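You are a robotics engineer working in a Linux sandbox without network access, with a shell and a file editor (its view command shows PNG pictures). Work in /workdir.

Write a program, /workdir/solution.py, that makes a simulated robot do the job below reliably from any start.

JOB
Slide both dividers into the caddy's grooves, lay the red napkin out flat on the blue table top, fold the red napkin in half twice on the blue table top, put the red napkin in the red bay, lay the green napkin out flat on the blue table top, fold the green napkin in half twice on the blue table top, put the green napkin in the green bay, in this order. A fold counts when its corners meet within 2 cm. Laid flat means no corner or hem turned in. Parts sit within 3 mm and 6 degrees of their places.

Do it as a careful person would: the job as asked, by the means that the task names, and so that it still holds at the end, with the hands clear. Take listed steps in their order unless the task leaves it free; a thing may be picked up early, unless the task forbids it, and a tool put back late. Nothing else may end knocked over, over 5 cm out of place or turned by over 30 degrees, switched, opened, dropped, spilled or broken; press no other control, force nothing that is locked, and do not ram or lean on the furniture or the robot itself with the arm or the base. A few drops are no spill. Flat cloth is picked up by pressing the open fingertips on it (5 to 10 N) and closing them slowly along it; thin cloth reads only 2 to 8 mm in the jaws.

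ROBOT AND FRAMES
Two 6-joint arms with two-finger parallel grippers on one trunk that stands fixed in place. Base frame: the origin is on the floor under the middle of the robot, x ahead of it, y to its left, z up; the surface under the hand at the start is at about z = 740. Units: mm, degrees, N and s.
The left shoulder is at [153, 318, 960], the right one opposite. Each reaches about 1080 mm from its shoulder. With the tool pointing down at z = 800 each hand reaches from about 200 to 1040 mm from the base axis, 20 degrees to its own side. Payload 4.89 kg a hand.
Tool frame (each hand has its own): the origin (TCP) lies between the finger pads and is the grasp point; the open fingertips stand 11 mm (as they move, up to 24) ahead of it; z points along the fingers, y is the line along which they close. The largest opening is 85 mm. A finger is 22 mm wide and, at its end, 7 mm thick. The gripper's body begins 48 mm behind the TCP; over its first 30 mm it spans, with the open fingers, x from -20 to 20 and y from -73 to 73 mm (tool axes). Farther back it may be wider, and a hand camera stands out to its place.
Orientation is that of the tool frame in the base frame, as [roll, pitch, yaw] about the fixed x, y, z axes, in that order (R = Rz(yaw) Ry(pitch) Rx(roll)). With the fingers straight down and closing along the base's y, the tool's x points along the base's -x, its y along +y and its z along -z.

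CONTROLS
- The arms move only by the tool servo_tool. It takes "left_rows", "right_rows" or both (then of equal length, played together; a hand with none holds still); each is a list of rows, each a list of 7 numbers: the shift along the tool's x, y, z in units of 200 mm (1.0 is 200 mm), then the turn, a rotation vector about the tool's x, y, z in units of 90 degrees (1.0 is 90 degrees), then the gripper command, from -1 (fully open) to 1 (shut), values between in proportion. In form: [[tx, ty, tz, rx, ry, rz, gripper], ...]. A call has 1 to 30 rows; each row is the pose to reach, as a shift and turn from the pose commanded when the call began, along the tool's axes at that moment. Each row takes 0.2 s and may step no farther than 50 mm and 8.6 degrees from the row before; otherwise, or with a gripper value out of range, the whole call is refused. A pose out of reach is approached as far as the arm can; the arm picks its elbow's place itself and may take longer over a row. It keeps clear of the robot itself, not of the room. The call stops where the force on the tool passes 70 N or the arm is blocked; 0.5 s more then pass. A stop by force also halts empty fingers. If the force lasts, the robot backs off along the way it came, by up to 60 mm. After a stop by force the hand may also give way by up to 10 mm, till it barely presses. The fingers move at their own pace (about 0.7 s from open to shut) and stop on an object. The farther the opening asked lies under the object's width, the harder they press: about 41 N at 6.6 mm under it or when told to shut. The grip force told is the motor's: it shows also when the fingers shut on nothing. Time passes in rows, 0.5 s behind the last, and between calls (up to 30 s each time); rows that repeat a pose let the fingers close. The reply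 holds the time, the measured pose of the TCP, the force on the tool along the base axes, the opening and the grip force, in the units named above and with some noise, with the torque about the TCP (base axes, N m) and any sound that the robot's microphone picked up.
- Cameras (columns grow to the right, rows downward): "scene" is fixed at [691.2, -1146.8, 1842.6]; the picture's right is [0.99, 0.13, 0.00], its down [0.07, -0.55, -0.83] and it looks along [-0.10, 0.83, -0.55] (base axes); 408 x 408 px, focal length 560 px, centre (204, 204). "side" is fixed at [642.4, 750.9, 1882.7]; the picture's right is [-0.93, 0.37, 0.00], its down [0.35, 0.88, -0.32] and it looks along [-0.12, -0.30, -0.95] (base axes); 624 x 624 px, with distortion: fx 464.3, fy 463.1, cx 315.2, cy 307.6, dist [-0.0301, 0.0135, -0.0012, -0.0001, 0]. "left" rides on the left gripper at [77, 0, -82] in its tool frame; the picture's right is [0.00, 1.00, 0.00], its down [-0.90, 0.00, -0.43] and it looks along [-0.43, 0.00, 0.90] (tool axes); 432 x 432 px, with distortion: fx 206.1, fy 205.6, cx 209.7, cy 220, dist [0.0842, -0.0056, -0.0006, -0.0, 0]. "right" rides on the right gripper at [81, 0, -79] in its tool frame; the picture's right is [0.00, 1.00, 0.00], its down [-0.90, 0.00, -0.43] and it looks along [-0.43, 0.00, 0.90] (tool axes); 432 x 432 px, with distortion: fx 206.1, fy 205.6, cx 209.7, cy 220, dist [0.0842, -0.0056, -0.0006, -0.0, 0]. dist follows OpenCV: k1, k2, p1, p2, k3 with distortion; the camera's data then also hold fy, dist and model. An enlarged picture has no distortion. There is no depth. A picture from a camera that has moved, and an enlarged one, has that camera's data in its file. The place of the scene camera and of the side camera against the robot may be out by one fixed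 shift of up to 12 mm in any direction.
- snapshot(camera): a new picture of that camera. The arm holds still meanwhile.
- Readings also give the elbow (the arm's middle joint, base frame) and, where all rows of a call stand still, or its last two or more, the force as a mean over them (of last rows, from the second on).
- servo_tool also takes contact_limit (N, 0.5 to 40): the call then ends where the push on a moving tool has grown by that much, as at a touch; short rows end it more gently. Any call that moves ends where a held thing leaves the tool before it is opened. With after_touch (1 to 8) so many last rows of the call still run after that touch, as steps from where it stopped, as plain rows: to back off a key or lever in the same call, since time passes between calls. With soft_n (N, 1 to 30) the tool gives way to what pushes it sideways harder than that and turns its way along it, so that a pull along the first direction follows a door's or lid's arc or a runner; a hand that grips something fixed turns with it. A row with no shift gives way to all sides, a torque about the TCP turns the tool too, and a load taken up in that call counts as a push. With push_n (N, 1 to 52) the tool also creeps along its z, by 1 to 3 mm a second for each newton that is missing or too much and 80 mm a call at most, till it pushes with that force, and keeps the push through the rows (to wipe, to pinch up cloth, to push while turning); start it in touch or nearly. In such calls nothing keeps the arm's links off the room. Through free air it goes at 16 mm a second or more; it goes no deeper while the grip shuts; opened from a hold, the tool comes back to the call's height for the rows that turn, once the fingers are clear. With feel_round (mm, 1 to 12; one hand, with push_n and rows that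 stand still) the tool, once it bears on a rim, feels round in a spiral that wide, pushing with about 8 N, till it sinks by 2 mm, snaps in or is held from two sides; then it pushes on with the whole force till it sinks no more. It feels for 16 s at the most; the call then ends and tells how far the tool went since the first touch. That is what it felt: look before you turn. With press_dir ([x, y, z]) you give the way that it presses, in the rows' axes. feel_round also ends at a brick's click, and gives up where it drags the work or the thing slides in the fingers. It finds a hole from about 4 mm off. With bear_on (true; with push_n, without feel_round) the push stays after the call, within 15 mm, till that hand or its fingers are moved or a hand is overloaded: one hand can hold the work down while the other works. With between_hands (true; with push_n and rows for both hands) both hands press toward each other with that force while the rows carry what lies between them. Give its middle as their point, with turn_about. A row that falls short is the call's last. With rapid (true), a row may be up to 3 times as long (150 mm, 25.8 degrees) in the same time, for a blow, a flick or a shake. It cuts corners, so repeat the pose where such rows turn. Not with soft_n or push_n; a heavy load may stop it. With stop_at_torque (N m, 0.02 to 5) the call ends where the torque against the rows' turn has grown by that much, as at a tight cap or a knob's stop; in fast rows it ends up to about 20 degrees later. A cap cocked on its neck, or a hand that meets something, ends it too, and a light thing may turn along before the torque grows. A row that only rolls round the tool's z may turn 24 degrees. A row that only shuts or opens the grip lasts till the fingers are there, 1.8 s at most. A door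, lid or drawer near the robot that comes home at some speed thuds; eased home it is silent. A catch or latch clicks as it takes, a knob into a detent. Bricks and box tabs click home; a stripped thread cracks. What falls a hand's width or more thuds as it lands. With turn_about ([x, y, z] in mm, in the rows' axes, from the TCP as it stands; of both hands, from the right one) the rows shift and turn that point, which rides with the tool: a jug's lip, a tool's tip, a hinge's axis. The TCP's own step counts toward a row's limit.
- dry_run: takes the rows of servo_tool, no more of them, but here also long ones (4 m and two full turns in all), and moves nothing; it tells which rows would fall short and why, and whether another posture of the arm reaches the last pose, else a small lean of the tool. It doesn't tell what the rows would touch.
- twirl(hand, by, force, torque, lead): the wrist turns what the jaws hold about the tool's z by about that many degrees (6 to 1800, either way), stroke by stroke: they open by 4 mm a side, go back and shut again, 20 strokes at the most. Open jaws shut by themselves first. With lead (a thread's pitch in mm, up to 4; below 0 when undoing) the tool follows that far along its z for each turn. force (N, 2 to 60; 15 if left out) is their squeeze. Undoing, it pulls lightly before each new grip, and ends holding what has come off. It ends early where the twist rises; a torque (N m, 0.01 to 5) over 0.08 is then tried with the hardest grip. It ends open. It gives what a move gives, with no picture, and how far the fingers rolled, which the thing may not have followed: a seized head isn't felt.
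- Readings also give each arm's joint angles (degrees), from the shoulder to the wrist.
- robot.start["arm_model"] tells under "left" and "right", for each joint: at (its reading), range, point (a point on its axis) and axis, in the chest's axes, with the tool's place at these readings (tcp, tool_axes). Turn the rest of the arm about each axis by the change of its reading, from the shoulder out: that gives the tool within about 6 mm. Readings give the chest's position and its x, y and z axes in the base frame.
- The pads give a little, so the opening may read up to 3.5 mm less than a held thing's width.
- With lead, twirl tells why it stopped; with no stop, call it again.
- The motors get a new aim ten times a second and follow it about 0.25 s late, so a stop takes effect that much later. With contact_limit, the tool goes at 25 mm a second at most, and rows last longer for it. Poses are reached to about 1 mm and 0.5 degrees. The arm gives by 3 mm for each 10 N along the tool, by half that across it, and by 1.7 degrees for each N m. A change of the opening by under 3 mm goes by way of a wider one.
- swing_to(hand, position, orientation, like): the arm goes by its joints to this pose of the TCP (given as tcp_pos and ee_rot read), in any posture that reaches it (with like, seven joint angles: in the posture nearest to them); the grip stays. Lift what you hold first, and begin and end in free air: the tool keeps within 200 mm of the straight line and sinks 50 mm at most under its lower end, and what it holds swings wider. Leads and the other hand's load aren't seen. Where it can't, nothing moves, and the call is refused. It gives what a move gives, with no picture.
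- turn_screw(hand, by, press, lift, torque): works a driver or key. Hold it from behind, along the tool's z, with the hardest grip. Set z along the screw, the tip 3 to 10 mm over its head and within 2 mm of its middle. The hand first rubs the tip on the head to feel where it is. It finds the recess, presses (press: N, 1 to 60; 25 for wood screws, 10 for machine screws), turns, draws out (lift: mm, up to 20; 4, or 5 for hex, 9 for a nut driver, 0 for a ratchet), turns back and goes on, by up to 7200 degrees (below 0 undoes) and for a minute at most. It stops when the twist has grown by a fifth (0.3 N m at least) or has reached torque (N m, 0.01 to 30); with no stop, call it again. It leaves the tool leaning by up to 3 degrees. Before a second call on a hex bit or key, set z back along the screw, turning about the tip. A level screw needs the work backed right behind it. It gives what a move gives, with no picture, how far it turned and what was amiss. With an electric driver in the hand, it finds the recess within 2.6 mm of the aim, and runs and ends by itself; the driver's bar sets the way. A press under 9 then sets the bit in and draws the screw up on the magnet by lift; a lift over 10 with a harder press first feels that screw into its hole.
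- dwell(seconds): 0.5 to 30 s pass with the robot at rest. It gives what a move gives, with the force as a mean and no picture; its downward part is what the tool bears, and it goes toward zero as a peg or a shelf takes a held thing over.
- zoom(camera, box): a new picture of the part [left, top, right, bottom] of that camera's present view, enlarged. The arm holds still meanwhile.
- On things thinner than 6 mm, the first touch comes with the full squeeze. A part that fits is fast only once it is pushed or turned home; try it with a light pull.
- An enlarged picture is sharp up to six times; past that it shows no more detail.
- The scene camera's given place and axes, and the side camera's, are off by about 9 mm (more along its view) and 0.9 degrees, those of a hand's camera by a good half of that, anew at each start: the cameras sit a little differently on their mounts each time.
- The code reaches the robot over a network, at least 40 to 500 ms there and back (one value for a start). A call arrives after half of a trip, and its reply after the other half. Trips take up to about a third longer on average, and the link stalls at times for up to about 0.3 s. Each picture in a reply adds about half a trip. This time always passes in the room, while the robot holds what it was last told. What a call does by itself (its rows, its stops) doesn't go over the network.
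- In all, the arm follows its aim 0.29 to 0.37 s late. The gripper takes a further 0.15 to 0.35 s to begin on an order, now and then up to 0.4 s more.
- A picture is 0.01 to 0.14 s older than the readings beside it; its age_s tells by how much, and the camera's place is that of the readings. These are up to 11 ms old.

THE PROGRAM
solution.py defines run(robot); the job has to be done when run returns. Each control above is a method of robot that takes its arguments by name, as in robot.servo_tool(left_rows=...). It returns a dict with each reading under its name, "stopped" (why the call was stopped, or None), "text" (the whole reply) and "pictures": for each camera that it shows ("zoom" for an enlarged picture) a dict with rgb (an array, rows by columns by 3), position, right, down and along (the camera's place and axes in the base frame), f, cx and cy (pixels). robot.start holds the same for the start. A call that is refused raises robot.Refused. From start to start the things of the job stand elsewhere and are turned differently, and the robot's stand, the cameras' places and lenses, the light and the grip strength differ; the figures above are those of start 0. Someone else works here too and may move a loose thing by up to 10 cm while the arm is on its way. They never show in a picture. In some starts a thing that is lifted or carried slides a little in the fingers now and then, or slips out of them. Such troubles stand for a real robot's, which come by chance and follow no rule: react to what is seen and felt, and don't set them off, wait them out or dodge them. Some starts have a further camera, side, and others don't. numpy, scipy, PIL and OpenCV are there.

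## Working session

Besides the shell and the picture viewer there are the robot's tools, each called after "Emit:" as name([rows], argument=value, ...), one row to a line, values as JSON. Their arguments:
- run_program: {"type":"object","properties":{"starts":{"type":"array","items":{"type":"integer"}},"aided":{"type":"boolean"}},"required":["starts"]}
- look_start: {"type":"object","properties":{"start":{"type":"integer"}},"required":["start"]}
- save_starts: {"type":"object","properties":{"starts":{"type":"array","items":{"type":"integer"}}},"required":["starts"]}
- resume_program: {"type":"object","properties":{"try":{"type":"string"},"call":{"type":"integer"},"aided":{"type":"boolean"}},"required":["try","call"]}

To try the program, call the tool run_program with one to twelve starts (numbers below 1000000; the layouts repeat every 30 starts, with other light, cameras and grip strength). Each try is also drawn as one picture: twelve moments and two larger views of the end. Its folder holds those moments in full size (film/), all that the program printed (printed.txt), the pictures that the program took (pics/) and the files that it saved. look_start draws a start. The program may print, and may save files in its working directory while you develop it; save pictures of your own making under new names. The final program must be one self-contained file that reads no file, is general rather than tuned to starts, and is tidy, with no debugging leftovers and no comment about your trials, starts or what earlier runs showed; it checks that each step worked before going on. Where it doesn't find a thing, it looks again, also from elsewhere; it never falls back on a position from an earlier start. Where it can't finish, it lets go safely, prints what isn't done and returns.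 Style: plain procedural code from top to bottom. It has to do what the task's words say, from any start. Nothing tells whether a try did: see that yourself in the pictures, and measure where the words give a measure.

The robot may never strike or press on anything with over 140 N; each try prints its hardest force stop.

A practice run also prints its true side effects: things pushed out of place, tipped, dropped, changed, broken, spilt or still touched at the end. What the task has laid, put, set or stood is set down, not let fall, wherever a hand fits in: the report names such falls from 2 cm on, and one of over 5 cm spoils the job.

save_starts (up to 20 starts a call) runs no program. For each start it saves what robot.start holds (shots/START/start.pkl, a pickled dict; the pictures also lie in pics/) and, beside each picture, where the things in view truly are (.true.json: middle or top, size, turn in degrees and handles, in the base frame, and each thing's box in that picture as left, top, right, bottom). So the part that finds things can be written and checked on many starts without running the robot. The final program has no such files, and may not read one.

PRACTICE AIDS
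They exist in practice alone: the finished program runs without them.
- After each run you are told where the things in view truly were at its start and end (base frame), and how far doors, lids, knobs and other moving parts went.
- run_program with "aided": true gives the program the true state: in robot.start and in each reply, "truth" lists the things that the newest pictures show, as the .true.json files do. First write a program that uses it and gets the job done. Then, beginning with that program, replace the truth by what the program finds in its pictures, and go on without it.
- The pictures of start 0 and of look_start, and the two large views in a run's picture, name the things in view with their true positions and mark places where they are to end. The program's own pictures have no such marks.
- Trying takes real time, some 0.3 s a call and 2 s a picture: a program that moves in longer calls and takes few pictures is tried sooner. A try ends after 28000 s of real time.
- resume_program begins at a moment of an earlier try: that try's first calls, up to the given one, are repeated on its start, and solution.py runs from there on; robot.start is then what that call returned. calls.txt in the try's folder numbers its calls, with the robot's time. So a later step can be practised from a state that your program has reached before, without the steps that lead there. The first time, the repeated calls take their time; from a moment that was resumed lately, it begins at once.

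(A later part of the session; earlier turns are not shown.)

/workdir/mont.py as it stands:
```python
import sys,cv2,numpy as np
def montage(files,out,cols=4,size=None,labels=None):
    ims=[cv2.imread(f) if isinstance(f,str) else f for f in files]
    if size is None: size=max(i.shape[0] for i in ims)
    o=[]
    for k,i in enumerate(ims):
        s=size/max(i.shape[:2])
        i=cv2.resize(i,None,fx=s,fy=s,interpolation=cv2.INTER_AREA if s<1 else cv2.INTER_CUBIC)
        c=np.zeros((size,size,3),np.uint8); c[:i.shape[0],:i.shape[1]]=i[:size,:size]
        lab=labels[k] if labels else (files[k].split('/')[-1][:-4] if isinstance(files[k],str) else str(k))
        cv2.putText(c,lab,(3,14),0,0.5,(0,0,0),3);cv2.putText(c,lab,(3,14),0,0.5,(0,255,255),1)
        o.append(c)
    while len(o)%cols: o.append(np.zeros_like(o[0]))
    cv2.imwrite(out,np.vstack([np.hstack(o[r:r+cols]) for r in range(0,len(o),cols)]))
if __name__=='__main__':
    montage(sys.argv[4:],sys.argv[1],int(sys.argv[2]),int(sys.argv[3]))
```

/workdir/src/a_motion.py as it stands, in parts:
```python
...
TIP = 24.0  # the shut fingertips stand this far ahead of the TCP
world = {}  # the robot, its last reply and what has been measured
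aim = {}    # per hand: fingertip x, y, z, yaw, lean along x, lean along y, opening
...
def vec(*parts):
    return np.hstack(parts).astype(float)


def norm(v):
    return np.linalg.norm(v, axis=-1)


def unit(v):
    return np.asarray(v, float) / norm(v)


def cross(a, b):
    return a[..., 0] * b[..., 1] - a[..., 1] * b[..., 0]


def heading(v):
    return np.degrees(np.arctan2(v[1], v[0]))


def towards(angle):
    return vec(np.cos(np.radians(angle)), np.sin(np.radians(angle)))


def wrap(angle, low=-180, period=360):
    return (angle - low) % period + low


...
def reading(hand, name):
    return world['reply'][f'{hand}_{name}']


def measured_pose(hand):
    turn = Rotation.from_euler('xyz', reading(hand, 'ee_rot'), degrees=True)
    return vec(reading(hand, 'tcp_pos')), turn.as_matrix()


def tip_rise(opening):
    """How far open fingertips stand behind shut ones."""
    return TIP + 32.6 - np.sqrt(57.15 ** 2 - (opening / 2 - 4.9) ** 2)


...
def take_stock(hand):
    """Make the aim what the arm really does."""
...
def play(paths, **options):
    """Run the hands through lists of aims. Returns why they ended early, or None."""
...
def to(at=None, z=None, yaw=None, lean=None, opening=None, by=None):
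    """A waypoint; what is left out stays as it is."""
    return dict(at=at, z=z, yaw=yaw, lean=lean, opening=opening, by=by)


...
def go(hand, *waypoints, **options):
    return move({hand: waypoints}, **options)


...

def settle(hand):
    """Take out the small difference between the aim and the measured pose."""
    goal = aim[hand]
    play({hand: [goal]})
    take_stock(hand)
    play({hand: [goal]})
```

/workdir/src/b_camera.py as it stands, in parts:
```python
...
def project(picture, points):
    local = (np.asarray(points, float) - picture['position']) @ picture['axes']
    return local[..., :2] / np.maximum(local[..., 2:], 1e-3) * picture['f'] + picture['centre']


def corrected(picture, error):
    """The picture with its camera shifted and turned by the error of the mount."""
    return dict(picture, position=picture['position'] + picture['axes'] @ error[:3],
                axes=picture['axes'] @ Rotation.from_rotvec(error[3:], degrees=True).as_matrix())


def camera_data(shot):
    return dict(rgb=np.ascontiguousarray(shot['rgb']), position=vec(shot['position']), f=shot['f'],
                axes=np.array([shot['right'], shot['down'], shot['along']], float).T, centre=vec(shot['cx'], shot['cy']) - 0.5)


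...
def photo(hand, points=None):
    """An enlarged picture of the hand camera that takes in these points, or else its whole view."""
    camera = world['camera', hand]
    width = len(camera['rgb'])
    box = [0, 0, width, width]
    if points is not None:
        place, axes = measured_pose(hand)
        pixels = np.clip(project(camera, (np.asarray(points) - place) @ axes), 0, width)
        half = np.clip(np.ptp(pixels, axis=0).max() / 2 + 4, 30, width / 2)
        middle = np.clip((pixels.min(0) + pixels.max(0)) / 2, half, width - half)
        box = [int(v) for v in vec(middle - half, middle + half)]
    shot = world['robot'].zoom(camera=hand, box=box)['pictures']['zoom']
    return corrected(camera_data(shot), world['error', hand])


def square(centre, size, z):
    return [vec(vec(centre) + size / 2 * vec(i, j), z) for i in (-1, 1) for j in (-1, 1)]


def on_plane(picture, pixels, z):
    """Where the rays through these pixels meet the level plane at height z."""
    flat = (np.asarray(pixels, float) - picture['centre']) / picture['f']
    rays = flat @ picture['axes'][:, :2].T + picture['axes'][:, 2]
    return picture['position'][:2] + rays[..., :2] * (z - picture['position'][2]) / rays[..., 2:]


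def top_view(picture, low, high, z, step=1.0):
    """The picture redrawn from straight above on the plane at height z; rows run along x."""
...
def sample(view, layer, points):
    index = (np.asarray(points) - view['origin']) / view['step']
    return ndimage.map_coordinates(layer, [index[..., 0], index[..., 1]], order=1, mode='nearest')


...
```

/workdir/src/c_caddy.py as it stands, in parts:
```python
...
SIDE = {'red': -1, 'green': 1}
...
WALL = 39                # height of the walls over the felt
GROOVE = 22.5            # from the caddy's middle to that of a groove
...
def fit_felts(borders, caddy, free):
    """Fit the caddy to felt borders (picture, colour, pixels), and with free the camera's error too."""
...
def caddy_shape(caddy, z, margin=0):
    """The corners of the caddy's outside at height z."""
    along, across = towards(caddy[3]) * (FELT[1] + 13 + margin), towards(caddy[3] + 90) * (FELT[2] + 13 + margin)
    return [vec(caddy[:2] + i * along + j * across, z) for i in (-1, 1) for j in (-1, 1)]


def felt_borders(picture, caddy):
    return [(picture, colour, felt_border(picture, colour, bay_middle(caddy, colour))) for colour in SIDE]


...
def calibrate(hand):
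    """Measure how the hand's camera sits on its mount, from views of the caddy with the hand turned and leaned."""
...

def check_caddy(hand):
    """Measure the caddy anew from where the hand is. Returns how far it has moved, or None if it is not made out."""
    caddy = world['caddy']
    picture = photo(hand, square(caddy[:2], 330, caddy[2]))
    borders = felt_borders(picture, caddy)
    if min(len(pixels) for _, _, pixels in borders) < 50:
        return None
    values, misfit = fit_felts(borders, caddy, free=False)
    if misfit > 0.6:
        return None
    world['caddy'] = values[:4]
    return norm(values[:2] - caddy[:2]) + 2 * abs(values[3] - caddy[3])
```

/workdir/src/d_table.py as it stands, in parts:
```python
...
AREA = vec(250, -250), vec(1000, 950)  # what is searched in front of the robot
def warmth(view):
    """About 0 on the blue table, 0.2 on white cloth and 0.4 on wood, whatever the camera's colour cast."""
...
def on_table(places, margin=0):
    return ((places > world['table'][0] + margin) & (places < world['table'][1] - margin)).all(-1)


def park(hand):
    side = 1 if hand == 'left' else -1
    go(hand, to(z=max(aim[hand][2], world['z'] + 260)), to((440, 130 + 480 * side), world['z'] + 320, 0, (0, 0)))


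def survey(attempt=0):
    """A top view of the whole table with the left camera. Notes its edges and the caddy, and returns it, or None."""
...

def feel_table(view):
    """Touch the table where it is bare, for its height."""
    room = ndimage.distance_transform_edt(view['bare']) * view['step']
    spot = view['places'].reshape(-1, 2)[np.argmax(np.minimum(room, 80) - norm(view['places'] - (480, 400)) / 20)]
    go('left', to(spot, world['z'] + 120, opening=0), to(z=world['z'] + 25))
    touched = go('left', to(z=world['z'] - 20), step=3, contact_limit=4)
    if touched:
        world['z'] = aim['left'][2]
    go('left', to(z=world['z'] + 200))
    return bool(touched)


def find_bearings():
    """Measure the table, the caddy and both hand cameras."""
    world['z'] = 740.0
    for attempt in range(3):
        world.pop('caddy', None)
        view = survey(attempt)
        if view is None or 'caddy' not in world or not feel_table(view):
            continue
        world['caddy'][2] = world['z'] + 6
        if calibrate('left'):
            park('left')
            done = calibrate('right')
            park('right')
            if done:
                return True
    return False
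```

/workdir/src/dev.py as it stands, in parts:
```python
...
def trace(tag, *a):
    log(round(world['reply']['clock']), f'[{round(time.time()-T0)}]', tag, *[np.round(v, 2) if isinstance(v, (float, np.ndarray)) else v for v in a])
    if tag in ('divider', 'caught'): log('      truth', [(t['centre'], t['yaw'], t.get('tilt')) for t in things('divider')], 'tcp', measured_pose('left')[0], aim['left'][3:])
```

```bash
cd /workdir; for r in 022 024 025 026 027 030; do echo "=========== $r"; sed -n '/^def run/,$p' runs/${r}_start0/solution.py; echo "--- printed"; cut -c1-190 runs/${r}_start0/printed.txt | head -22; done; grep -n "def hook" -A14 runs/030_start0/solution.py
```

```text
=========== 022
def run(robot):
    begin(robot); col = 'red'; H = ('left', 'right')
    c = nap(col)[:, :2]
    move(left=[to((400, 345), 820, 0, w=50)], right=[to((560, 345), 820, 180, w=50)])
    print(S['reply']['text'])
    for gap in (150, 140, 130, 120, 110):
        for z in (741, 900):
            print(gap, z, dry({'left': (480 - gap / 2, 345, z, 0, 0, 0, 50), 'right': (480 + gap / 2, 345, z, 180, 0, 0, 50)})[:400])
    for gap in (130, 120, 110):
        print('lean', gap, dry({'left': (480 - gap / 2, 345, z, 0, 7, 0, 50), 'right': (480 + gap / 2, 345, z, 180, -7, 0, 50)})[:400])
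    S['verbose'] = 1
    L, R = (c[1] + c[2]) / 2, (c[0] + c[3]) / 2; d = unit(L - R); a = heading(d) - 90; mid = (L + R) / 2 + 4 * d
    pinch({'left': (mid - 144 * towards(a), a), 'right': (mid - 6 * towards(a), a + 180)}, w=50, least=1.5); nap(col)
    for h in H: tipview(h)
    each(H, to(by=(0, 0, 160)), step=20); st('left'); st('right'); nap(col)
    for h in H: tipview(h)
    each(H, to(by=(0, 30, 0)), to(by=(0, 0, -20)), to(by=(0, -40, -20)), to(by=(0, -105, -108)), to(by=(0, -15, -3)), step=15); st('left'); st('right'); nap(col)
    each(H, to(w=20), to(), to(by=(0, -6, 3)), to(by=(0, -20, 2)), to(by=(0, 0, 60)), step=8)
    move(right=[to((600, -50), 1000)])
    v, cs = look('left', col, (490, 280), 300); c = nap(col)[:, :2]
--- printed
 red [[556, 195, 741], [550, 495, 741], [545, 503, 741], [553, 200, 741]] open 0.51 top 752.0 
clock: 194.0
left_tcp_pos: [400.1, 345.1, 843.7]
left_ee_rot: [-179.9, 0.0, -179.7]
left_force: [-0.4, -0.1, 1.0]
left_ft_torque: [0.01, -0.02, -0.01]
left_gripper_width: 50.4
left_grip_force: 0.0
left_joint angles: [-10.2, -4.5, 0.0, 144.0, 139.5, 89.9, -9.9]
left_elbow: [28.0, 404.7, 1384.7]
right_tcp_pos: [559.8, 345.2, 844.3]
right_ee_rot: [179.8, 0.0, 0.1]
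right_force: [0.0, -0.1, 1.0]
right_ft_torque: [0.0, -0.02, 0.01]
right_gripper_width: 50.1
right_grip_force: 0.0
right_joint angles: [48.5, 76.8, 0.0, 9.0, 85.6, 90.1, -131.6]
right_elbow: [329.6, -106.3, 1056.2]
left joints allow a turn about the tool's z of: [160.0, -180.0]
right joints allow a turn about the tool's z of: [300.0, -40.0]
chest position: [-0.0, 0.1, 960.1]
chest axes: [[1.0, 0.0, 0.0], [0.0, 1.0, 0.0], [0.0, 0.0, 1.0]]
=========== 024
def run(robot):
    begin(robot); col = 'red'; H = ('left', 'right')
    move(left=[to((400, 345), 820, 0, w=76)], right=[to((560, 345), 820, 180, w=76)])
    pinch({'left': ((414, 343), 0), 'right': ((541, 348), 180)}, w=76, least=1.2, sink=4); nap(col)
    for h in H: tipview(h)
    each(H, to(by=(0, 0, 140)), step=20); st('left'); st('right'); nap(col)
    for h in H: tipview(h)
    each(H, to(by=(0, 30, 0)), to(by=(0, 10, -25)), to(by=(0, -35, -10)), to(by=(0, -100, -100)), to(by=(0, -5, -1)), step=15); st('left'); st('right'); nap(col)
    each(H, to(w=24), to(), to(by=(0, -6, 4)), to(by=(0, -35, 4)), to(by=(0, 0, 60)), step=8)
    move(right=[to((600, -50), 1000)])
    v, cs = look('left', col, (490, 280), 300); c = nap(col)[:, :2]
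--- printed
down left 196.3 [414.6 342.9 731.2] F [-2.7, -0.6, 12.0] w 77.3 4.5 real 21
down right 196.3 [541.1 348.6 731.9] F [-0.5, 0.0, 7.7] w 76.4 2.5 real 21
   text 12 5.8 stops so far: 1, the hardest at 70 N | stopped in row 9 (left hand): the force on the tool passed its limit at 70 N (the readings are from after the stop); the commanded pose 
  stopped: stopped in row 9 (left hand): the force on the tool passed its limit at 70 N (the readings are from after the stop); the commanded pose is now the measured one
shut left 202.1 [414.9 342.8 741.9] F [-0.6, 0.5, 2.7] w 17.5 0.6 real 64
shut right 202.1 [542.  349.4 742.2] F [-0.4, 0.6, 1.6] w 17.5 0.4 real 64
again left 205.1 [415.7 343.  741.9] F [1.8, -0.7, 0.6] w 2.6 40.2 real 87
again right 205.1 [541.5 349.4 742.1] F [-0.1, -0.6, 3.0] w 11.0 40.8 real 87
 red [[559, 229, 741], [546, 467, 741], [540, 476, 741], [557, 230, 741]] open 0.41 top 769.0 
 left 207.4 [414.3 344.  881.4] F [1.0, 0.5, 0.4] w 2.6 40.9 real 107
 right 207.4 [541.  349.2 881.1] F [-1.8, 0.0, 0.2] w 11.0 40.9 real 107
 red [[556, 330, 762], [547, 363, 760], [534, 352, 748], [542, 356, 759]] open 0.07 top 908.0 
 left 211.9 [415.1 243.4 744.7] F [1.1, 0.7, 0.7] w 2.6 40.4 real 145
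 right 211.9 [542.1 249.3 745.7] F [-1.6, -0.3, 0.7] w 11.0 40.8 real 145
 red [[555, 358, 741], [542, 374, 743], [538, 377, 742], [547, 370, 744]] open 0.23 top 773.0 
corners [([563.0, 212.0], np.float64(0.9), 1), ([400.0, 355.0], np.float64(0.66), 0)]
 red [[554, 358, 741], [548, 355, 746], [537, 371, 746], [547, 368, 746]] open 0.27 top 762.0 
=========== 025
def run(robot):
    begin(robot); col = 'red'; H = ('left', 'right')
    for h in H: S[h][6] = 0
    gap = 127
    both(*[pair(vec(478, 346) + (vec(400, 290) - vec(478, 346)) * k / 9, 890, 180 - 10 * k, gap) for k in range(1, 10)])
    both(pair((312, 290), 880, 90, gap, (-25, 0)), pair((312, 290), 760, 90, gap, (-25, 0)), step=20); st('left'); st('right'); nap(col)
    see('scene', (312, 290, 720), 400)
    both(pair((340, 290), 753, 90, gap, (-25, 0)), pair((520, 290), 750, 90, gap, (-25, 0)), step=15); st('left'); st('right'); nap(col)
    see('scene', (460, 290, 750), 300)
    each(H, to(w=20, by=(0, 0, 3)), to(), to(by=(40, 0, 10)), to(by=(10, 0, 60)), step=8)
    move(right=[to((600, -50), 1000, lean=(0, 0))])
    v, cs = look('left', col, (480, 290), 300); c = nap(col)[:, :2]
    see('scene', (460, 290, 750), 300)
--- printed
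 left 215.0 [312.2 352.8 759.3] F [-0.5, -0.5, 0.3] w 2.4 41.0 real 57
 right 215.0 [311.9 227.8 759.3] F [0.1, 0.3, -0.5] w 3.2 9.6 real 57
 red [[297, 212, 644], [321, 218, 636], [313, 237, 621], [318, 226, 643]] open 0.07 top 784.0 
 left 218.8 [520.  352.4 750.2] F [-0.7, -0.7, 0.4] w 2.4 41.0 real 95
 right 218.8 [520.3 227.2 750.1] F [-0.5, 0.7, 2.6] w 3.9 11.5 real 95
 red [[401, 214, 741], [401, 221, 741], [385, 235, 741], [399, 217, 741]] open 0.24 top 774.0 
corners [([553.0, 212.0], np.float64(0.93), 0), ([404.0, 215.0], np.float64(0.9), 0), ([390.0, 236.0], np.float64(0.81), 2)]
 red [[401, 214, 741], [401, 221, 741], [386, 235, 741], [399, 217, 741]] open 0.26 top 765.0 
=========== 026
def run(robot):
    begin(robot); col = 'red'; H = ('left', 'right')
    gap = 125
    move(left=[to((539, 420), 900, -90)], right=[to((539, 150), 900, 90)])
    pinch({'left': ((539, 351), -90), 'right': ((539, 226), 90)}, w=52, least=1.2, sink=3); nap(col)
    for h in H: tipview(h)
    each(H, to(by=(0, 0, 145)), step=20); st('left'); st('right'); nap(col)
    for h in H: tipview(h)
    both(*[pair(vec(539, 288) + (vec(463, 175) - vec(539, 288)) * k / 9, 890, 90 + 10 * k, gap) for k in range(1, 10)])
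    both(pair((463, 160), 876, 180, gap), pair((463, 110), 860, 180, gap), pair((463, 70), 815, 180, gap), pair((463, 40), 770, 180, gap), pair((463, 15), 756, 180, gap), pair((463, -8), 753, 180, gap), step=12); st('left'); st('right'); nap(col)
    see('scene', (463, 45, 750), 300)
    each(H, to(w=14), to(), to(by=(0, -8, 10)), to(by=(0, -14, 8)), to(by=(0, 0, 80)), step=8)
    move(right=[to((700, -150), 1000, lean=(0, 0))])
    move(left=[to((480, 45), 1000, w=85)]); see('left', (463, 45, 746), 260); nap(col)
    see('scene', (463, 45, 750), 300)
--- printed
down left 235.2 [541.3 351.6 738.4] F [-0.8, -0.5, 7.8] w 52.9 1.8 real 15
down right 235.2 [539.8 227.9 739.3] F [1.2, 1.0, 4.7] w 52.9 1.3 real 15
   text 8 8.1 stops so far: 1, the hardest at 70 N
shut left 243.3 [542.  351.4 742.4] F [-0.3, 0.1, 6.4] w 5.0 3.8 real 72
shut right 243.3 [540.4 228.  743.2] F [0.5, 1.3, 7.8] w 6.7 6.2 real 72
again left 245.4 [542.1 351.  742.9] F [0.6, -1.3, 0.4] w 2.2 40.2 real 85
again right 245.4 [540.8 228.1 743.7] F [0.5, -0.5, 1.0] w 3.4 40.4 real 85
 red [[423, 212, 741], [416, 222, 741], [402, 236, 741], [418, 218, 741]] open 0.25 top 762.0 
 left 248.2 [540.1 351.7 884.3] F [0.4, -0.7, -0.3] w 2.2 40.8 real 105
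 right 248.2 [539.1 226.6 884.6] F [-0.5, 0.9, 0.6] w 3.4 40.9 real 105
 red [[524, 209, 769], [530, 214, 746], [513, 222, 741], [533, 216, 762]] open 0.06 top 903.0 
   text 23 1.9 left hand out of reach, approached as far as the arm can: row 6 (row 6: the arm would meet the other arm; short by 12.0 mm and 0.0 degrees) | stops so far: 1, the hardest at 7
  off left 180.65046360305857
  off right 169.43633022465988
 left 254.6 [401.8 132.7 866.3] F [0.2, -0.1, 0.3] w 2.2 40.8 real 139
 right 254.6 [525.1 120.1 863.9] F [0.0, 0.9, -0.5] w 2.7 40.5 real 139
 red [[544, 164, 759], [538, 182, 742], [530, 192, 741], [537, 168, 754]] open 0.12 top 880.0 
 red [[546, 164, 742], [537, 192, 741], [528, 200, 741], [538, 172, 741]] open 0.2 top 793.0 
=========== 027
def run(robot):
    begin(robot); col = 'red'; H = ('left', 'right')
    for h in H: S[h][6] = 0
    gap = 127
    both(pair((526, 290), 747, 90, gap), step=15); nap(col)
    each(H, to(w=24), to(), to(by=(3, 0, 60)), step=12); nap(col)
    for h in H: tipview(h, 160)
    robot.dwell(seconds=2); nap(col); see('scene', (480, 290, 750), 300)
    each(H, to(w=44, by=(4, 0, 0)), to(z=747 + tip_ahead(44) - TIP), step=15)
    each(H, *[to(w=v, z=747 + tip_ahead(v) - TIP) for v in (33, 22, 11, 0)]); st('left'); st('right'); nap(col)
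    weak = [h for h in H if S['reply'][h + '_grip_force'] < 20]
    if weak: each(weak, to(w=4), to(w=0)); st('left'); st('right')
    each(H, to(by=(0, 0, 190)), step=20); st('left'); st('right'); nap(col)
    both(pair((589, 45), 940, 90, gap), step=30)
    both(pair((587, 45), 895, 90, gap), pair((540, 45), 885, 90, gap), pair((490, 45), 835, 90, gap), pair((465, 45), 785, 90, gap), pair((440, 45), 760, 90, gap, (10, 0)), pair((415, 45), 756, 90, gap, (25, 0)), step=12); st('left'); st('right'); nap(col)
    see('scene', (463, 45, 750), 300)
    each(H, to(w=14), to(), to(by=(-12, 0, 14)), to(by=(-14, 0, 25)), to(by=(0, 0, 80)), step=8)
    move(right=[to((600, -200), 1000, lean=(0, 0))], left=[to((480, 100), 1000, lean=(0, 0))])
    move(left=[to((480, 45), 1000, 0, w=85)]); see('left', (463, 45, 746), 260); nap(col)
    see('scene', (463, 45, 750), 300)
--- printed
 red [[408, 214, 741], [409, 221, 741], [393, 235, 741], [407, 217, 741]] open 0.23 top 774.0 
 red [[407, 213, 741], [408, 220, 741], [392, 234, 741], [406, 216, 741]] open 0.26 top 771.0 
 red [[407, 213, 741], [408, 220, 741], [392, 234, 741], [406, 216, 741]] open 0.26 top 771.0 
   text 6 4.8 stops so far: 1, the hardest at 70 N
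   text 4 12.5 stops so far: 1, the hardest at 70 N
 left 240.6 [533.8 353.7 747.6] F [-0.5, -0.4, 0.3] w 2.5 41.3 real 73
 right 240.6 [533.1 226.6 747. ] F [0.2, 0.5, 0.1] w 2.7 40.3 real 73
 red [[433, 196, 741], [407, 223, 741], [393, 236, 741], [416, 211, 741]] open 0.26 top 772.0 
 left 243.3 [533.8 353.4 938. ] F [0.5, -0.4, 0.1] w 2.5 40.4 real 84
 right 243.3 [532.4 225.9 936.7] F [0.4, 0.3, -0.3] w 2.7 40.8 real 84
 red [[527, 201, 830], [536, 232, 794], [537, 244, 784], [539, 225, 812]] open 0.06 top 962.0 
 left 251.9 [414.9 109.1 758.1] F [1.1, -0.7, 3.2] w 2.5 41.0 real 122
 right 251.9 [414.9 -18.7 757.2] F [1.3, -0.3, 3.1] w 2.7 40.5 real 122
 red [[515, -45, 748], [553, -14, 750], [562, -5, 754], [537, -24, 749]] open 0.27 top 780.0 
 red [[514, -45, 748], [553, -15, 749], [561, -6, 753], [536, -24, 749]] open 0.29 top 764.0 
=========== 030
def run(robot):
    begin(robot); col = 'red'; H = ('left', 'right')
    each(H, to(z=820, lean=(0, 0)))
    nap(col)
    hook({'left': (vec(520, 352), vec(1, 0), -90), 'right': (vec(520, 226), vec(1, 0), 90)}); nap(col); tipview('right', 130)
    both(pair((470, 289), 800, 90, 126), pair((420, 289), 900, 90, 126), pair((410, 289), 950, 90, 126), step=25); nap(col); see('scene', (410, 289, 880), 260)
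    both(pair((400, 45), 950, 90, 126), step=30); nap(col)
    both(*[pair((x, 45), z, 90, 126) for x, z in ((385, 890), (400, 865), (440, 830), (490, 785), (520, 758))], step=20); nap(col); tipview('right', 200)
    each(H, to(w=14), to(by=(6, 0, 14)), to(by=(0, 0, 25)), to(by=(0, 0, 80)))
    nap(col); see('right', (463, 45, 746), 260)
--- printed
 red [[401, 214, 741], [401, 221, 741], [386, 235, 741], [399, 217, 741]] open 0.26 top 765.0 
down left 236.9 [548.3 352.5 738.8] F [-0.2, 0.9, 5.4] w 51.9 1.0 real 21
down right 236.9 [546.5 227.5 739.7] F [-1.1, -0.5, 3.4] w 52.4 0.6 real 21
shut left 240.3 [524.6 352.1 742.5] F [1.4, -0.3, 6.6] w 2.4 9.4 real 46
shut right 240.3 [522.2 228.1 743.2] F [1.3, 0.1, 5.8] w 3.1 34.8 real 46
again left 242.7 [524.5 352.  743.1] F [0.1, -0.7, 0.5] w 1.8 40.9 real 61
 red [[401, 215, 741], [400, 223, 741], [385, 238, 741], [400, 218, 741]] open 0.24 top 759.0 
 red [[396, 207, 833], [409, 215, 813], [409, 224, 798], [409, 214, 829]] open 0.06 top 966.0 
 red [[389, -37, 831], [402, -29, 811], [403, -21, 796], [402, -30, 828]] open 0.06 top 965.0 
 red [[402, -28, 761], [392, -24, 747], [389, -15, 747], [399, -22, 758]] open 0.23 top 775.0 
 red [[402, -29, 760], [392, -24, 747], [388, -15, 747], [399, -23, 757]] open 0.26 top 770.0 
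209:def hook(T, w=52, z0=742, sink=2.5):
210-    """T[h] = (place of the still finger, direction to the sweeping finger, yaw)"""
211-    def at(h, v, dz): return to(T[h][0] + T[h][1] * v / 2, z0 + tip_ahead(v) - TIP + dz, T[h][2], (0, 0), v)
212-    move(**{h: [at(h, w, 60), at(h, w, 10)] for h in T})
213-    move(**{h: [at(h, w, -sink)] for h in T}, step=4)
214-    for h in T: st(h, 'down')
215-    tipview('right', 130)
216-    move(**{h: [at(h, v, -sink) for v in np.linspace(w, 0, int(w / 4) + 1)[1:]] for h in T})
217-    for h in T: st(h, 'shut')
218-    weak = [h for h in T if S['reply'][h + '_grip_force'] < 20]
219-    if weak:
220-        each(weak, to(w=4), to(w=0))
221-        for h in weak: st(h, 'again')
222-def run(robot):
223-    begin(robot); col = 'red'; H = ('left', 'right')
```

```bash
cd /workdir; ls shots/0 shots/0/pics; python3 mont.py v/a.png 8 216 $(for i in $(seq 0 29); do ls shots/$i/pics/*left.png; done); cat shots/0/pics/*left.true.json | head -c 1500
```

```text
shots/0:
pics
start.pkl

shots/0/pics:
000_left.json
000_left.png
000_left.true.json
000_right.json
000_right.png
000_right.true.json
000_scene.json
000_scene.png
000_scene.true.json
000_side.json
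000_side.png
000_side.true.json
{"time_s": 0.0, "things": [{"name": "divider", "centre": [576.0, 360.0, 766.0], "size": [198.0, 10.0, 52.0], "yaw": -58.0, "tilt": 0, "foot_top_z": [740.0, 792.0], "box": [77, 208, 156, 264]}, {"name": "divider", "centre": [692.0, 323.0, 766.0], "size": [198.0, 10.0, 52.0], "yaw": -92.0, "tilt": 0, "foot_top_z": [740.0, 792.0], "box": [61, 268, 155, 288]}, {"name": "red napkin", "centre": [475.0, 701.0, 759.0], "corners": [[434.0, 593.0, 741.0], [565.0, 634.0, 745.0], [567.0, 773.0, 741.0], [393.0, 755.0, 746.0]], "top_z": 801.0, "own_corners": [[462.0, 781.0, 741.0], [390.0, 681.0, 764.0], [434.0, 593.0, 741.0], [567.0, 773.0, 741.0]], "lies_open": 0.31, "box": [217, 145, 314, 234]}, {"name": "blue table top", "top": [608.0, 380.0, 740.0], "size": [944.0, 558.0], "yaw": -90.0}, {"name": "red bay", "top": [463.0, 45.0, 746.0], "size": [196.0, 192.0], "yaw": -90.0}, {"name": "green napkin", "centre": [695.0, 690.0, 757.0], "corners": [[690.0, 562.0, 741.0], [776.0, 582.0, 744.0], [692.0, 796.0, 759.0], [611.0, 734.0, 741.0]], "top_z": 789.0, "own_corners": [[692.0, 796.0, 759.0], [682.0, 703.0, 741.0], [690.0, 562.0, 741.0], [730.0, 737.0, 741.0]], "lies_open": 0.25, "box": [207, 241, 288, 301]}, {"name": "green bay", "top": [715.0, 45.0, 746.0], "size": [196.0, 192.0], "yaw": -90.0}, {"name": "table caddy", "centre": [589.0, 45.0, 762.0], "size": [216.0, 460.0, 45.0], "yaw": -90.0, "tilt": 0, "foot_top_z": [740.0, 785.0], "box": [-18, 143, 61, 328]}]}
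```

View /workdir/v/a.png

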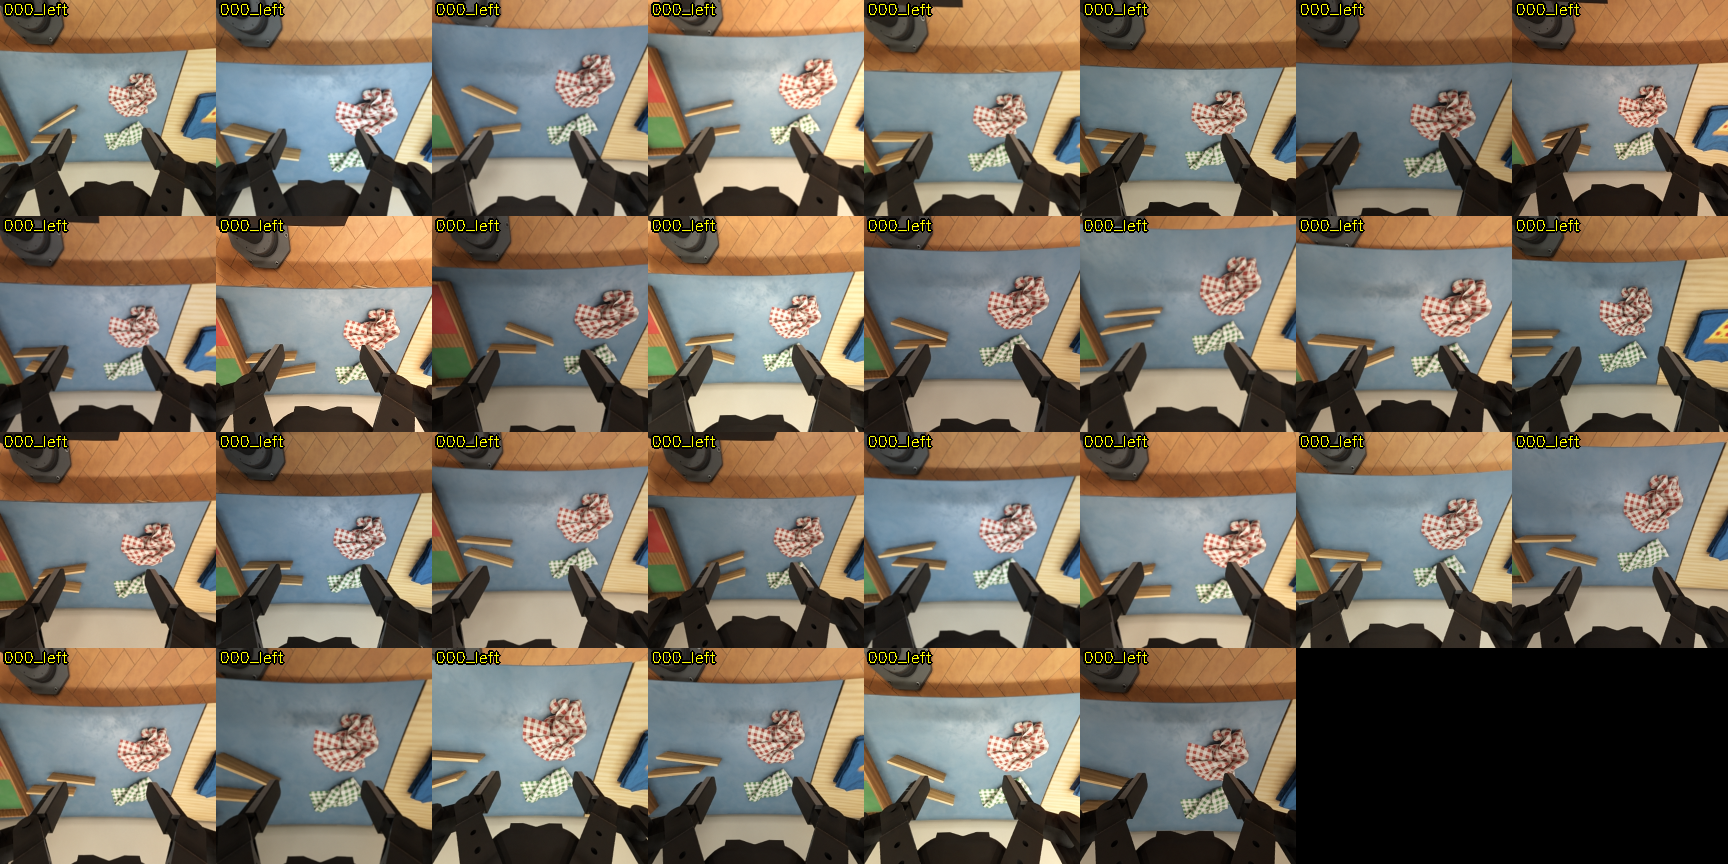

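```bash
cd /workdir; for s in 0 1 2 3 4 5 6 7 8 9 10 11; do echo "== $s"; grep -v "truth\|bearings" runs/033_start$s/log.txt | cut -c1-90 | tr '\n' ';' | cut -c1-700; echo; grep STOP runs/033_start$s/printed.txt | cut -c1-110; done; cat kin.py
```

```text
== 0
68 [103] divider [576.56 360.72 -58.3 ] 0.24;84 [133] sits red stopped in row 7 (left hand): the force on the tool changed by as much a;86 [135] fitted red True;103 [160] divider [693.33 324.04 -92.48] -0.76;118 [185] sits green stopped in row 7 (left hand): the force on the tool changed by as muc;119 [187] fitted green True;

== 1
83 [115] divider [ 560.71  298.01 -109.69] -0.53;101 [143] sits red stopped in row 7 (left hand): the force on the tool changed by as much ;103 [146] fitted red True;125 [176] divider [ 648.3   347.06 -101.4 ] -0.69;143 [207] sits green stopped in row 7 (left hand): the force on the tool changed by as muc;144 [210] fitted green True;

== 2
71 [106] divider [ 546.18  345.03 -117.73] -0.8;86 [128] divider None None;109 [158] divider [ 541.75  379.47 -114.9 ] None;123 [181] divider None None;138 [205] divider None None;160 [236] divider [ 541.71  379.58 -114.89] None;160 [236] fitted red False;179 [262] divider [686.29 343.97 -81.42] 0.62;194 [289] sits green stopped in row 7 (left hand): the force on the tool changed by as muc;196 [292] fitted green True;

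   STOP 71.7 stopped in row 2 (left hand): the held thing left the tool; the commanded pose is now the measure
== 3
66 [98] divider [570.27 295.91 -75.82] 0.61;81 [127] sits red stopped in row 7 (left hand): the force on the tool changed by as much a;82 [130] fitted red True;99 [155] divider [693.42 315.86 -80.07] -0.49;114 [180] sits green stopped in row 7 (left hand): the force on the tool changed by as muc;116 [183] fitted green True;

   STOP 10.7 stopped in row 11 (left hand): the force on the tool passed its limit at 70 N (the readings are f
== 4
73 [107] divider [560.43 312.99 -92.21] 0.02;89 [132] sits red stopped in row 7 (left hand): the force on the tool changed by as much a;91 [134] fitted red True;110 [160] divider [655.83 283.09 -72.78] -0.1;119 [178] caught green 37.5 53.34 3 0;132 [200] sits green stopped in row 7 (left hand): the force on the tool changed by as muc;134 [202] fitted green True;

== 5
70 [108] divider [ 575.07  300.11 -100.59] -0.78;85 [137] sits red stopped in row 7 (left hand): the force on the tool changed by as much a;86 [140] fitted red True;105 [166] divider [643.33 330.38 -97.33] -0.45;120 [194] sits green stopped in row 7 (left hand): the force on the tool changed by as muc;122 [196] fitted green True;

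== 6
70 [105] divider [604.51 294.   -91.93] -0.1;86 [131] sits red stopped in row 7 (left hand): the force on the tool changed by as much a;88 [133] fitted red True;106 [159] divider [693.79 287.99 -66.06] -0.05;122 [186] sits green stopped in row 7 (left hand): the force on the tool changed by as muc;123 [188] fitted green True;

== 7
74 [108] divider [595.59 351.75 -74.31] 0.8;83 [128] caught red 34.7 0.0 3 0;96 [150] sits red stopped in row 7 (left hand): the force on the tool changed by as much a;97 [152] fitted red True;117 [179] divider [ 679.54  349.91 -108.51] -0.47;126 [198] caught green 37.5 16.67 3 0;133 [210] caught green 36.5 -50.0 3 1.2;146 [231] sits green stopped in row 7 (left hand): the force on the tool changed by as muc;147 [234] fitted green True;

== 8
80 [115] divider [587.69 304.38 -88.56] -0.07;98 [142] sits red stopped in row 7 (left hand): the force on the tool changed by as much a;99 [145] fitted red True;121 [176] divider [ 695.    321.37 -109.74] 0.06;139 [207] sits green stopped in row 7 (left hand): the force on the tool changed by as muc;140 [210] fitted green True;

== 9
75 [114] divider [599.78 289.69 -86.71] 0.14;89 [142] sits red stopped in row 3 (left hand): the force on the tool changed by as much a;109 [172] divider [685.37 368.88 -77.67] -0.23;131 [205] divider [659.44 295.3  -80.62] 0.4;140 [225] caught red 44.8 6.68 3 0;147 [240] caught red 44.8 3.33 3 1.2;154 [254] caught red 44.6 -6.66 3 -1.2;161 [270] caught red 44.6 3.34 3 2.4;168 [285] caught red 44.9 -13.34 3 -2.4;174 [299] caught red 44.7 -6.68 3 3.6;181 [314] caught red 44.5 10.01 3 -3.6;204 [360] divider None None;227 [394] divider [664.55 286.53 -76.88] -0.37;265 [460] divider [760.98 372.04 -15.62] 0.19;266 [462] fitted red False;289 [490] divider [762.33 370.19 -15.83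] -0.5;331 [564] div

   STOP 111.8 stopped in row 9 (left hand): the held thing left the tool; the commanded pose is now the measur
   STOP 265.9 stopped in row 1 (left hand): the held thing left the tool; the commanded pose is now the measur
== 10
74 [107] divider [ 548.01  410.11 -113.5 ] -1.06;84 [124] caught red 35.0 -6.68 3 0;91 [135] caught red 34.8 -20.0 3 1.2;98 [147] caught red 36.1 29.99 3 -1.2;105 [159] caught red 34.6 6.67 3 2.4;112 [171] caught red 35.7 23.35 3 -2.4;119 [182] caught red 34.9 -3.3 3 3.6;125 [194] caught red 36.7 9.98 3 -3.6;157 [241] divider [ 547.52  409.94 -113.45] -0.84;184 [277] divider [ 578.67  390.57 -113.14] None;206 [311] divider [ 578.63  390.57 -113.13] None;229 [344] divider [ 579.2   390.58 -113.13] None;251 [367] divider [ 578.39  390.7  -113.15] None;251 [367] fitted red False;272 [393] divider [618.86 331.12 -92.99] -0.21;282 [410] caught green 25.2 10.0 3 0;289 [421] caught green 25.0 -13.3

   STOP 158.4 stopped in row 1 (left hand): the held thing left the tool; the commanded pose is now the measur
== 11
79 [118] divider [573.9  327.19 -83.44] -0.62;97 [151] sits red stopped in row 7 (left hand): the force on the tool changed by as much a;99 [153] fitted red True;120 [182] divider [ 662.46  329.52 -112.08] -0.19;144 [228] fitted green False;

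   STOP 130.9 stopped in row 2 (left hand): the held thing left the tool; the commanded pose is now the measur
import numpy as np, pickle
from scipy.spatial.transform import Rotation as Rot
from scipy.optimize import least_squares
M=pickle.load(open('/workdir/shots/0/start.pkl','rb'))['arm_model']
def fk(h,q):
    m=M[h]; R=np.eye(3); t=np.zeros(3); pts=[]
    for i in range(7):
        p=np.array(m['point'][i]); pts.append(R@p+t+[0,0,960])
        Q=Rot.from_rotvec(np.array(m['axis'][i])*np.radians(q[i]-m['at'][i])).as_matrix()
        t=t+R@(p-Q@p); R=R@Q
    return R@m['tcp']+t+[0,0,960], R@np.array(m['tool_axes']).T, np.array(pts)
def ik(h,p,R,q0=None):
    m=M[h]; idx=[0,1,3,4,5,6]; q=np.array(m['at'] if q0 is None else q0,float)
    lo,hi=np.array(m['range'])[idx].T; lo[-1]=-400; hi[-1]=400
    def f(x):
        q[idx]=x; a,B,_=fk(h,q); return np.r_[a-p,Rot.from_matrix(B.T@R).as_rotvec()*300]
    s=least_squares(f,q[idx].copy(),bounds=(lo,hi)); q[idx]=s.x
    return q.copy(),np.linalg.norm(s.fun),fk(h,q)[2]
```

```bash
cd /workdir; cp -r src src_033; python3 - <<'EOF'
import re
p='src/a_motion.py'; s=open(p).read()
s=s[:s.index('def settle(hand):')]+'''def settle(*hands, within=0.4):
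    """Take out the small difference between the aims and the measured poses."""
    goals = {hand: [aim[hand]] for hand in hands}
    for _ in range(4):
        for hand in hands:
            take_stock(hand)
        errors = [norm(aim[hand][:3] - goals[hand][0][:3]) for hand in hands]
        if max(errors) < within:
            aim.update({hand: goals[hand][0] for hand in hands})
            return
        play(goals)


'''
open(p,'w').write(s)

p='src/b_camera.py'; s=open(p).read()
s=s.replace('''    shot = world['robot'].zoom(camera=hand, box=box)['pictures']['zoom']
    return corrected(camera_data(shot), world['error', hand])
''','''    shot = world['robot'].zoom(camera=hand, box=box)['pictures']['zoom']
    picture = corrected(camera_data(shot), world['error', hand])
    picture['fingers'] = project(picture, place + axes @ vec(15, 0, TIP - tip_rise(aim[hand][6])))[1]
    return picture
''').replace('''    box = [0, 0, width, width]
    if points is not None:
        place, axes = measured_pose(hand)
''','''    box = [0, 0, width, width]
    place, axes = measured_pose(hand)
    if points is not None:
''')
open(p,'w').write(s)

p='src/c_caddy.py'; s=open(p).read()
s=s[:s.index('def check_caddy(hand):')]+'''def measure_caddy(hand):
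    """The caddy's place as seen from where the hand is, or None if it is not made out."""
    caddy = world['caddy']
    borders = felt_borders(photo(hand, square(caddy[:2], 330, caddy[2])), caddy)
    if min(len(pixels) for _, _, pixels in borders) < 50:
        return None
    values, misfit = fit_felts(borders, caddy, free=False)
    return values[:4] if misfit < 0.8 else None


def caddy_shift(caddy):
    return norm(caddy[:2] - world['caddy'][:2]) + 2 * abs(caddy[3] - world['caddy'][3])


def check_caddy():
    """Measure the caddy with the left camera right above its middle. Returns whether it was made out."""
    for height in (190, 240, 300, 190):
        caddy = world['caddy']
        go('left', to(z=max(aim['left'][2], caddy[2] + 150)),
           to(caddy[:2], caddy[2] + height, wrap(caddy[3] - 90, -160, 180), (0, 0), 85))
        caddy = measure_caddy('left')
        if caddy is not None:
            shift, world['caddy'] = caddy_shift(caddy), caddy
            if shift < 8:
                return True
    return False


def caddy_pixels(picture, margin):
    """Where the caddy shows in a picture."""
    mask = np.zeros(picture['rgb'].shape[:2], np.uint8)
    corners = [caddy_shape(world['caddy'], world['z'] + z, margin) for z in (0, 6 + WALL)]
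    cv2.fillPoly(mask, [cv2.convexHull(project(picture, np.vstack(corners)).astype(np.int32))], 1)
    return mask


'''
open(p,'w').write(s)

p='src/d_table.py'; s=open(p).read()
s=s[:s.index('def feel_table(view):')]+'''def find_bearings():
    """Measure the table, the caddy and both hand cameras."""
    world['z'] = 740.0
    for attempt in range(3):
        world.pop('caddy', None)
        if survey(attempt) is not None and 'caddy' in world and calibrate('left'):
            park('left')
            done = calibrate('right')
            park('right')
            if done:
                return True
    return False


'''
open(p,'w').write(s)
EOF
cat > src/e_divider.py <<'EOF'
# ---------------------------------------------------------------- the dividers

LENGTH, THICK, TALL = 198, 10, 52
GRIP_DEPTH = 26  # of the fingertips under a divider's top


def wood_view(picture, low, high, step, lying=False):
    """A top view at the height of a divider's upper face, with how much each place looks like wood on the table."""
    view = top_view(picture, low, high, world['z'] + (THICK if lying else TALL), step)
    usable = view['seen'] & (cv2.remap(caddy_pixels(picture, 2), view['pixels'], None, cv2.INTER_NEAREST) == 0)
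    usable &= on_table(on_plane(picture, view['pixels'], world['z']), 6)
    wood = np.clip((warmth(view) - 0.05) / 0.27, 0, 1) * usable
    return dict(view, wood=wood.astype(np.float32), usable=usable * 1.0, width=TALL if lying else THICK)


def spot_dividers(view, least=0.7):
    """Rough places of the dividers on the table, as x, y, heading."""
    half = int(LENGTH / 2 / view['step']) + 6
    offsets = np.dstack(np.mgrid[-half:half + 1, -half:half + 1]) * view['step']
    headings = np.arange(-180, 0, 2.0)
    scores = []
    for angle in headings:
        beside = abs(offsets @ towards(angle)) < LENGTH / 2
        aside = abs(offsets @ towards(angle + 90)) - view['width'] / 2
        core, flanks = beside & (aside < -1.5), beside & (aside > 17) & (aside < 25)
        kernel = core / core.sum() - 0.4 * flanks / flanks.sum()
        scores.append(cv2.filter2D(view['wood'], -1, kernel.astype(np.float32), borderType=cv2.BORDER_CONSTANT))
    best, turn = np.max(scores, 0), np.argmax(scores, 0)
    bars = []
    while best.max() > least and len(bars) < 3:
        index = np.unravel_index(np.argmax(best), best.shape)
        bars.append(vec(view['places'][index], wrap(headings[turn[index]], -160, 180)))
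        offset = view['places'] - bars[-1][:2]
        best[(abs(cross(towards(bars[-1][2]), offset)) < 25) & (norm(offset) < 120)] = 0
    return bars


def bar_score(view, bar, rim):
    """How well the outline of a divider's upper face at x, y, heading parts wood from table."""
    along, across = towards(bar[2]) * LENGTH / 2, towards(bar[2] + 90) * view['width'] / 2
    steps, score = np.linspace(-1, 1, 41)[:, None], 0
    for out, run in ((along, across * 0.6), (-along, across * 0.6), (across, along * 0.96), (-across, along * 0.96)):
        edge, depths = bar[:2] + out + steps * run, np.linspace(0.2, 1, 4)[:, None, None] * rim * unit(out)
        contrast = sample(view, view['wood'], edge - depths * min(1, 8 / rim)) - sample(view, view['wood'], edge + depths)
        score += (contrast * sample(view, view['usable'], edge + unit(out) * (rim + 2))).mean()
    return score / 4


def aim_at_divider(bar):
    """Hover over a divider and measure it until the hand is right above it. Returns its place and whether it lies."""
    for _ in range(5):
        go('left', to(bar[:2], world['z'] + 220, bar[2], (0, 0), 85))
        picture = photo('left', square(bar[:2], 250, world['z'] + TALL))
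        for lying, least in ((True, 0.8), (False, 0.7)):
            bars = spot_dividers(wood_view(picture, bar[:2] - 150, bar[:2] + 150, 2.0, lying), least)
            bars = [other for other in bars if norm(other[:2] - bar[:2]) < (35 if lying else 130)]
            if bars:
                break
        else:
            return None, False
        found = min(bars, key=lambda other: norm(other[:2] - bar[:2]))
        found[2] = wrap(found[2], bar[2] - 90, 180)
        view = wood_view(picture, found[:2] - 125, found[:2] + 125, 0.5, lying)
        for rim in (12, 5, 2.5):
            simplex = found + np.vstack([np.zeros(3), np.diag([1, 1, 0.4])]) * rim / 2
            found = optimize.minimize(lambda guess: -bar_score(view, guess, rim), found, method='Nelder-Mead',
                                      options=dict(initial_simplex=simplex, xatol=0.03, fatol=1e-4)).x
        if norm(found[:2] - bar[:2]) < 3 and abs(found[2] - bar[2]) < 2:
            return found, lying
        bar = vec(found[:2], wrap(found[2], -160, 180))
    return None, False


def holds(hand, width):
    return abs(reading(hand, 'gripper_width') - width) < 4


def grasp_divider(bar):
    """Grip the standing divider at its middle and lift it. Returns its middle along the hand's heading, or None."""
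    top = world['z'] + TALL
    go('left', to(bar[:2], top + 12, bar[2], opening=32))
    if not go('left', to(z=top - GRIP_DEPTH), step=5, contact_limit=8):
        settle('left', within=0.7)
        go('left', to(opening=0), to(), to())
        offset = (bar[:2] - measured_pose('left')[0][:2]) @ towards(bar[2])
        if holds('left', THICK) and not go('left', to(z=top + TALL + 14 - GRIP_DEPTH), step=25):
            return offset
    let_go('left')
    return None


def let_go(hand):
    """Open a hand round a divider and rise clear."""
    go(hand, to(opening=32), to(), to(), to(z=max(aim[hand][2], world['z'] + 150)))


def set_divider_down(hand, place, yaw):
    """Stand the held divider on the table."""
    go(hand, to(z=max(aim[hand][2], world['z'] + 2 * TALL + 14 - GRIP_DEPTH)), step=15)
    go(hand, to(place, yaw=yaw, lean=(0, 0)), to(z=world['z'] + TALL - GRIP_DEPTH + 25), step=30)
    if holds(hand, THICK):
        go(hand, to(z=world['z'] + TALL - GRIP_DEPTH - 12), step=4, contact_limit=12)
    let_go(hand)


def stand_up(bar, view):
    """Take a divider that lies on its side, pass it to the right hand and stand it on a free part of the table."""
    room = ndimage.distance_transform_edt(view['bare']) * view['step']
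    spot = max((vec(x, y) for x in range(390, 560, 20) for y in (290, 320, 350)),
               key=lambda spot: sample(view, room, spot + np.outer(np.linspace(-100, 100, 9), (0, 1))).min())
    go('left', to(bar[:2] - 45 * towards(bar[2]), world['z'] + 25, bar[2], opening=75))
    settle('left', within=0.7)
    if not go('left', to(z=world['z'] + 1.5 - tip_rise(TALL)), step=5, contact_limit=8):
        go('left', to(opening=0), to(), to())
    if holds('left', TALL):
        go('left', to(z=world['z'] + 90), to((430, 280), world['z'] + 130, 0, (0, -45)), step=25)
    if holds('left', TALL):
        slant = np.sqrt(0.5)
        grip = aim['left'][:3] + (75, 7 * slant, 7 * slant)
        ready = grip + 70 * vec(0, -slant, slant)
        go('right', to(ready[:2] - (0, 120), ready[2] + 100, 180, (0, 45), 40), to(ready[:2], ready[2]))
        if holds('left', TALL) and not go('right', to(grip[:2], grip[2]), step=5, contact_limit=8):
            go('right', to(opening=0), to(), to())
        if holds('right', THICK):
            go('left', to(opening=80), to(), to(), to(by=(0, 70, 70)), to(by=(0, 150, 60), lean=(0, 0)))
            set_divider_down('right', spot - (0, 30), 90)
        else:
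            go('right', to(opening=40), to(), to(ready[:2], ready[2]))
        park('right')
    if holds('left', TALL):
        go('left', to(bar[:2] - 45 * towards(bar[2]), world['z'] + 90, bar[2], (0, 0)), to(z=world['z'] + 25), step=25)
        go('left', to(z=world['z'] - 5), step=4, contact_limit=6)
    go('left', to(opening=80), to(), to(), to(z=max(aim['left'][2], world['z'] + 150)))


def groove(colour):
    """The middle of the groove beside a bay and the hand's heading along it."""
    caddy = world['caddy']
    return vec(caddy[:2] + towards(caddy[3]) * SIDE[colour] * GROOVE, wrap(caddy[3] - 90, -160, 180))


def slide_in(colour, offset):
    """Lower the held divider into a groove, feeling for it. Returns whether it went in."""
    seated = world['caddy'][2] + TALL - GRIP_DEPTH
    place = groove(colour)
    middle = place[:2] - offset * towards(place[2])
    if go('left', to(middle, seated + TALL + 14, place[2]), step=30):
        return False
    caddy = measure_caddy('left')
    trace('held check', caddy)
    if caddy is not None and caddy_shift(caddy) > 12:
        return False
    go('left', to(z=seated + WALL + 6), step=25)
    settle('left')
    free = vec(reading('left', 'ft_torque')[:2])
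    stopped = go('left', to(z=seated + WALL - 7), step=3, contact_limit=4)
    twist = norm(vec(reading('left', 'ft_torque')[:2]) - free)
    trace('probe', bool(stopped), twist, reading('left', 'force'), aim['left'][2] - seated)
    if not holds('left', THICK):
        return False
    if stopped or twist > 0.12:
        turns = np.linspace(0.25, 2, 15)
        go('left', *[to(middle + 1.3 * turn * towards(360 * turn)) for turn in turns], to(middle))
    go('left', to(z=seated - 6), step=5, contact_limit=6)
    trace('down', aim['left'][2] - seated, reading('left', 'force'), reading('left', 'ft_torque'))
    return holds('left', THICK) and aim['left'][2] < seated + WALL / 2


def divider_sits(colour):
    """Press on the divider's top with the shut fingers; it must stand at the height of one that is home."""
    place, top = groove(colour), world['caddy'][2] + TALL
    home = False
    for shift in (0, 70, -70, 0):
        go('left', to(z=max(aim['left'][2], top + 45)), to(place[:2] + shift * towards(place[2]), top + 45, place[2], opening=0))
        go('left', to(z=top + (35 if shift else 20)))
        touched = go('left', to(z=top - 6), step=4, contact_limit=14 if shift else 8)
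        trace('sits', colour, shift, bool(touched), aim['left'][2] - top)
        home = bool(touched) and not shift and abs(aim['left'][2] - top) < 2.5
        if home or not (touched or shift):
            break
    go('left', to(z=top + 120))
    return home


def fit_divider(colour):
    """Take a divider from the table and slide it into the groove beside a bay."""
    for attempt in range(8):
        view = survey(attempt) if check_caddy() else None
        trace('caddy', world['caddy'])
        bars = spot_dividers(wood_view(view['picture'], *AREA, 3.0)) if view else []
        if not bars:
            continue
        bar, lying = aim_at_divider(min(bars, key=lambda other: SIDE['green'] * other[:2] @ towards(world['caddy'][3])))
        trace('divider', bar, lying)
        if lying:
            stand_up(bar, view)
            continue
        offset = None if bar is None else grasp_divider(bar)
        if offset is None:
            continue
        if not slide_in(colour, offset) and holds('left', THICK):
            set_divider_down('left', bar[:2], bar[2])
            continue
        go('left', to(opening=24), to(), to())
        if divider_sits(colour):
            return True
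    return False


EOF
```

```text
(no output)
```

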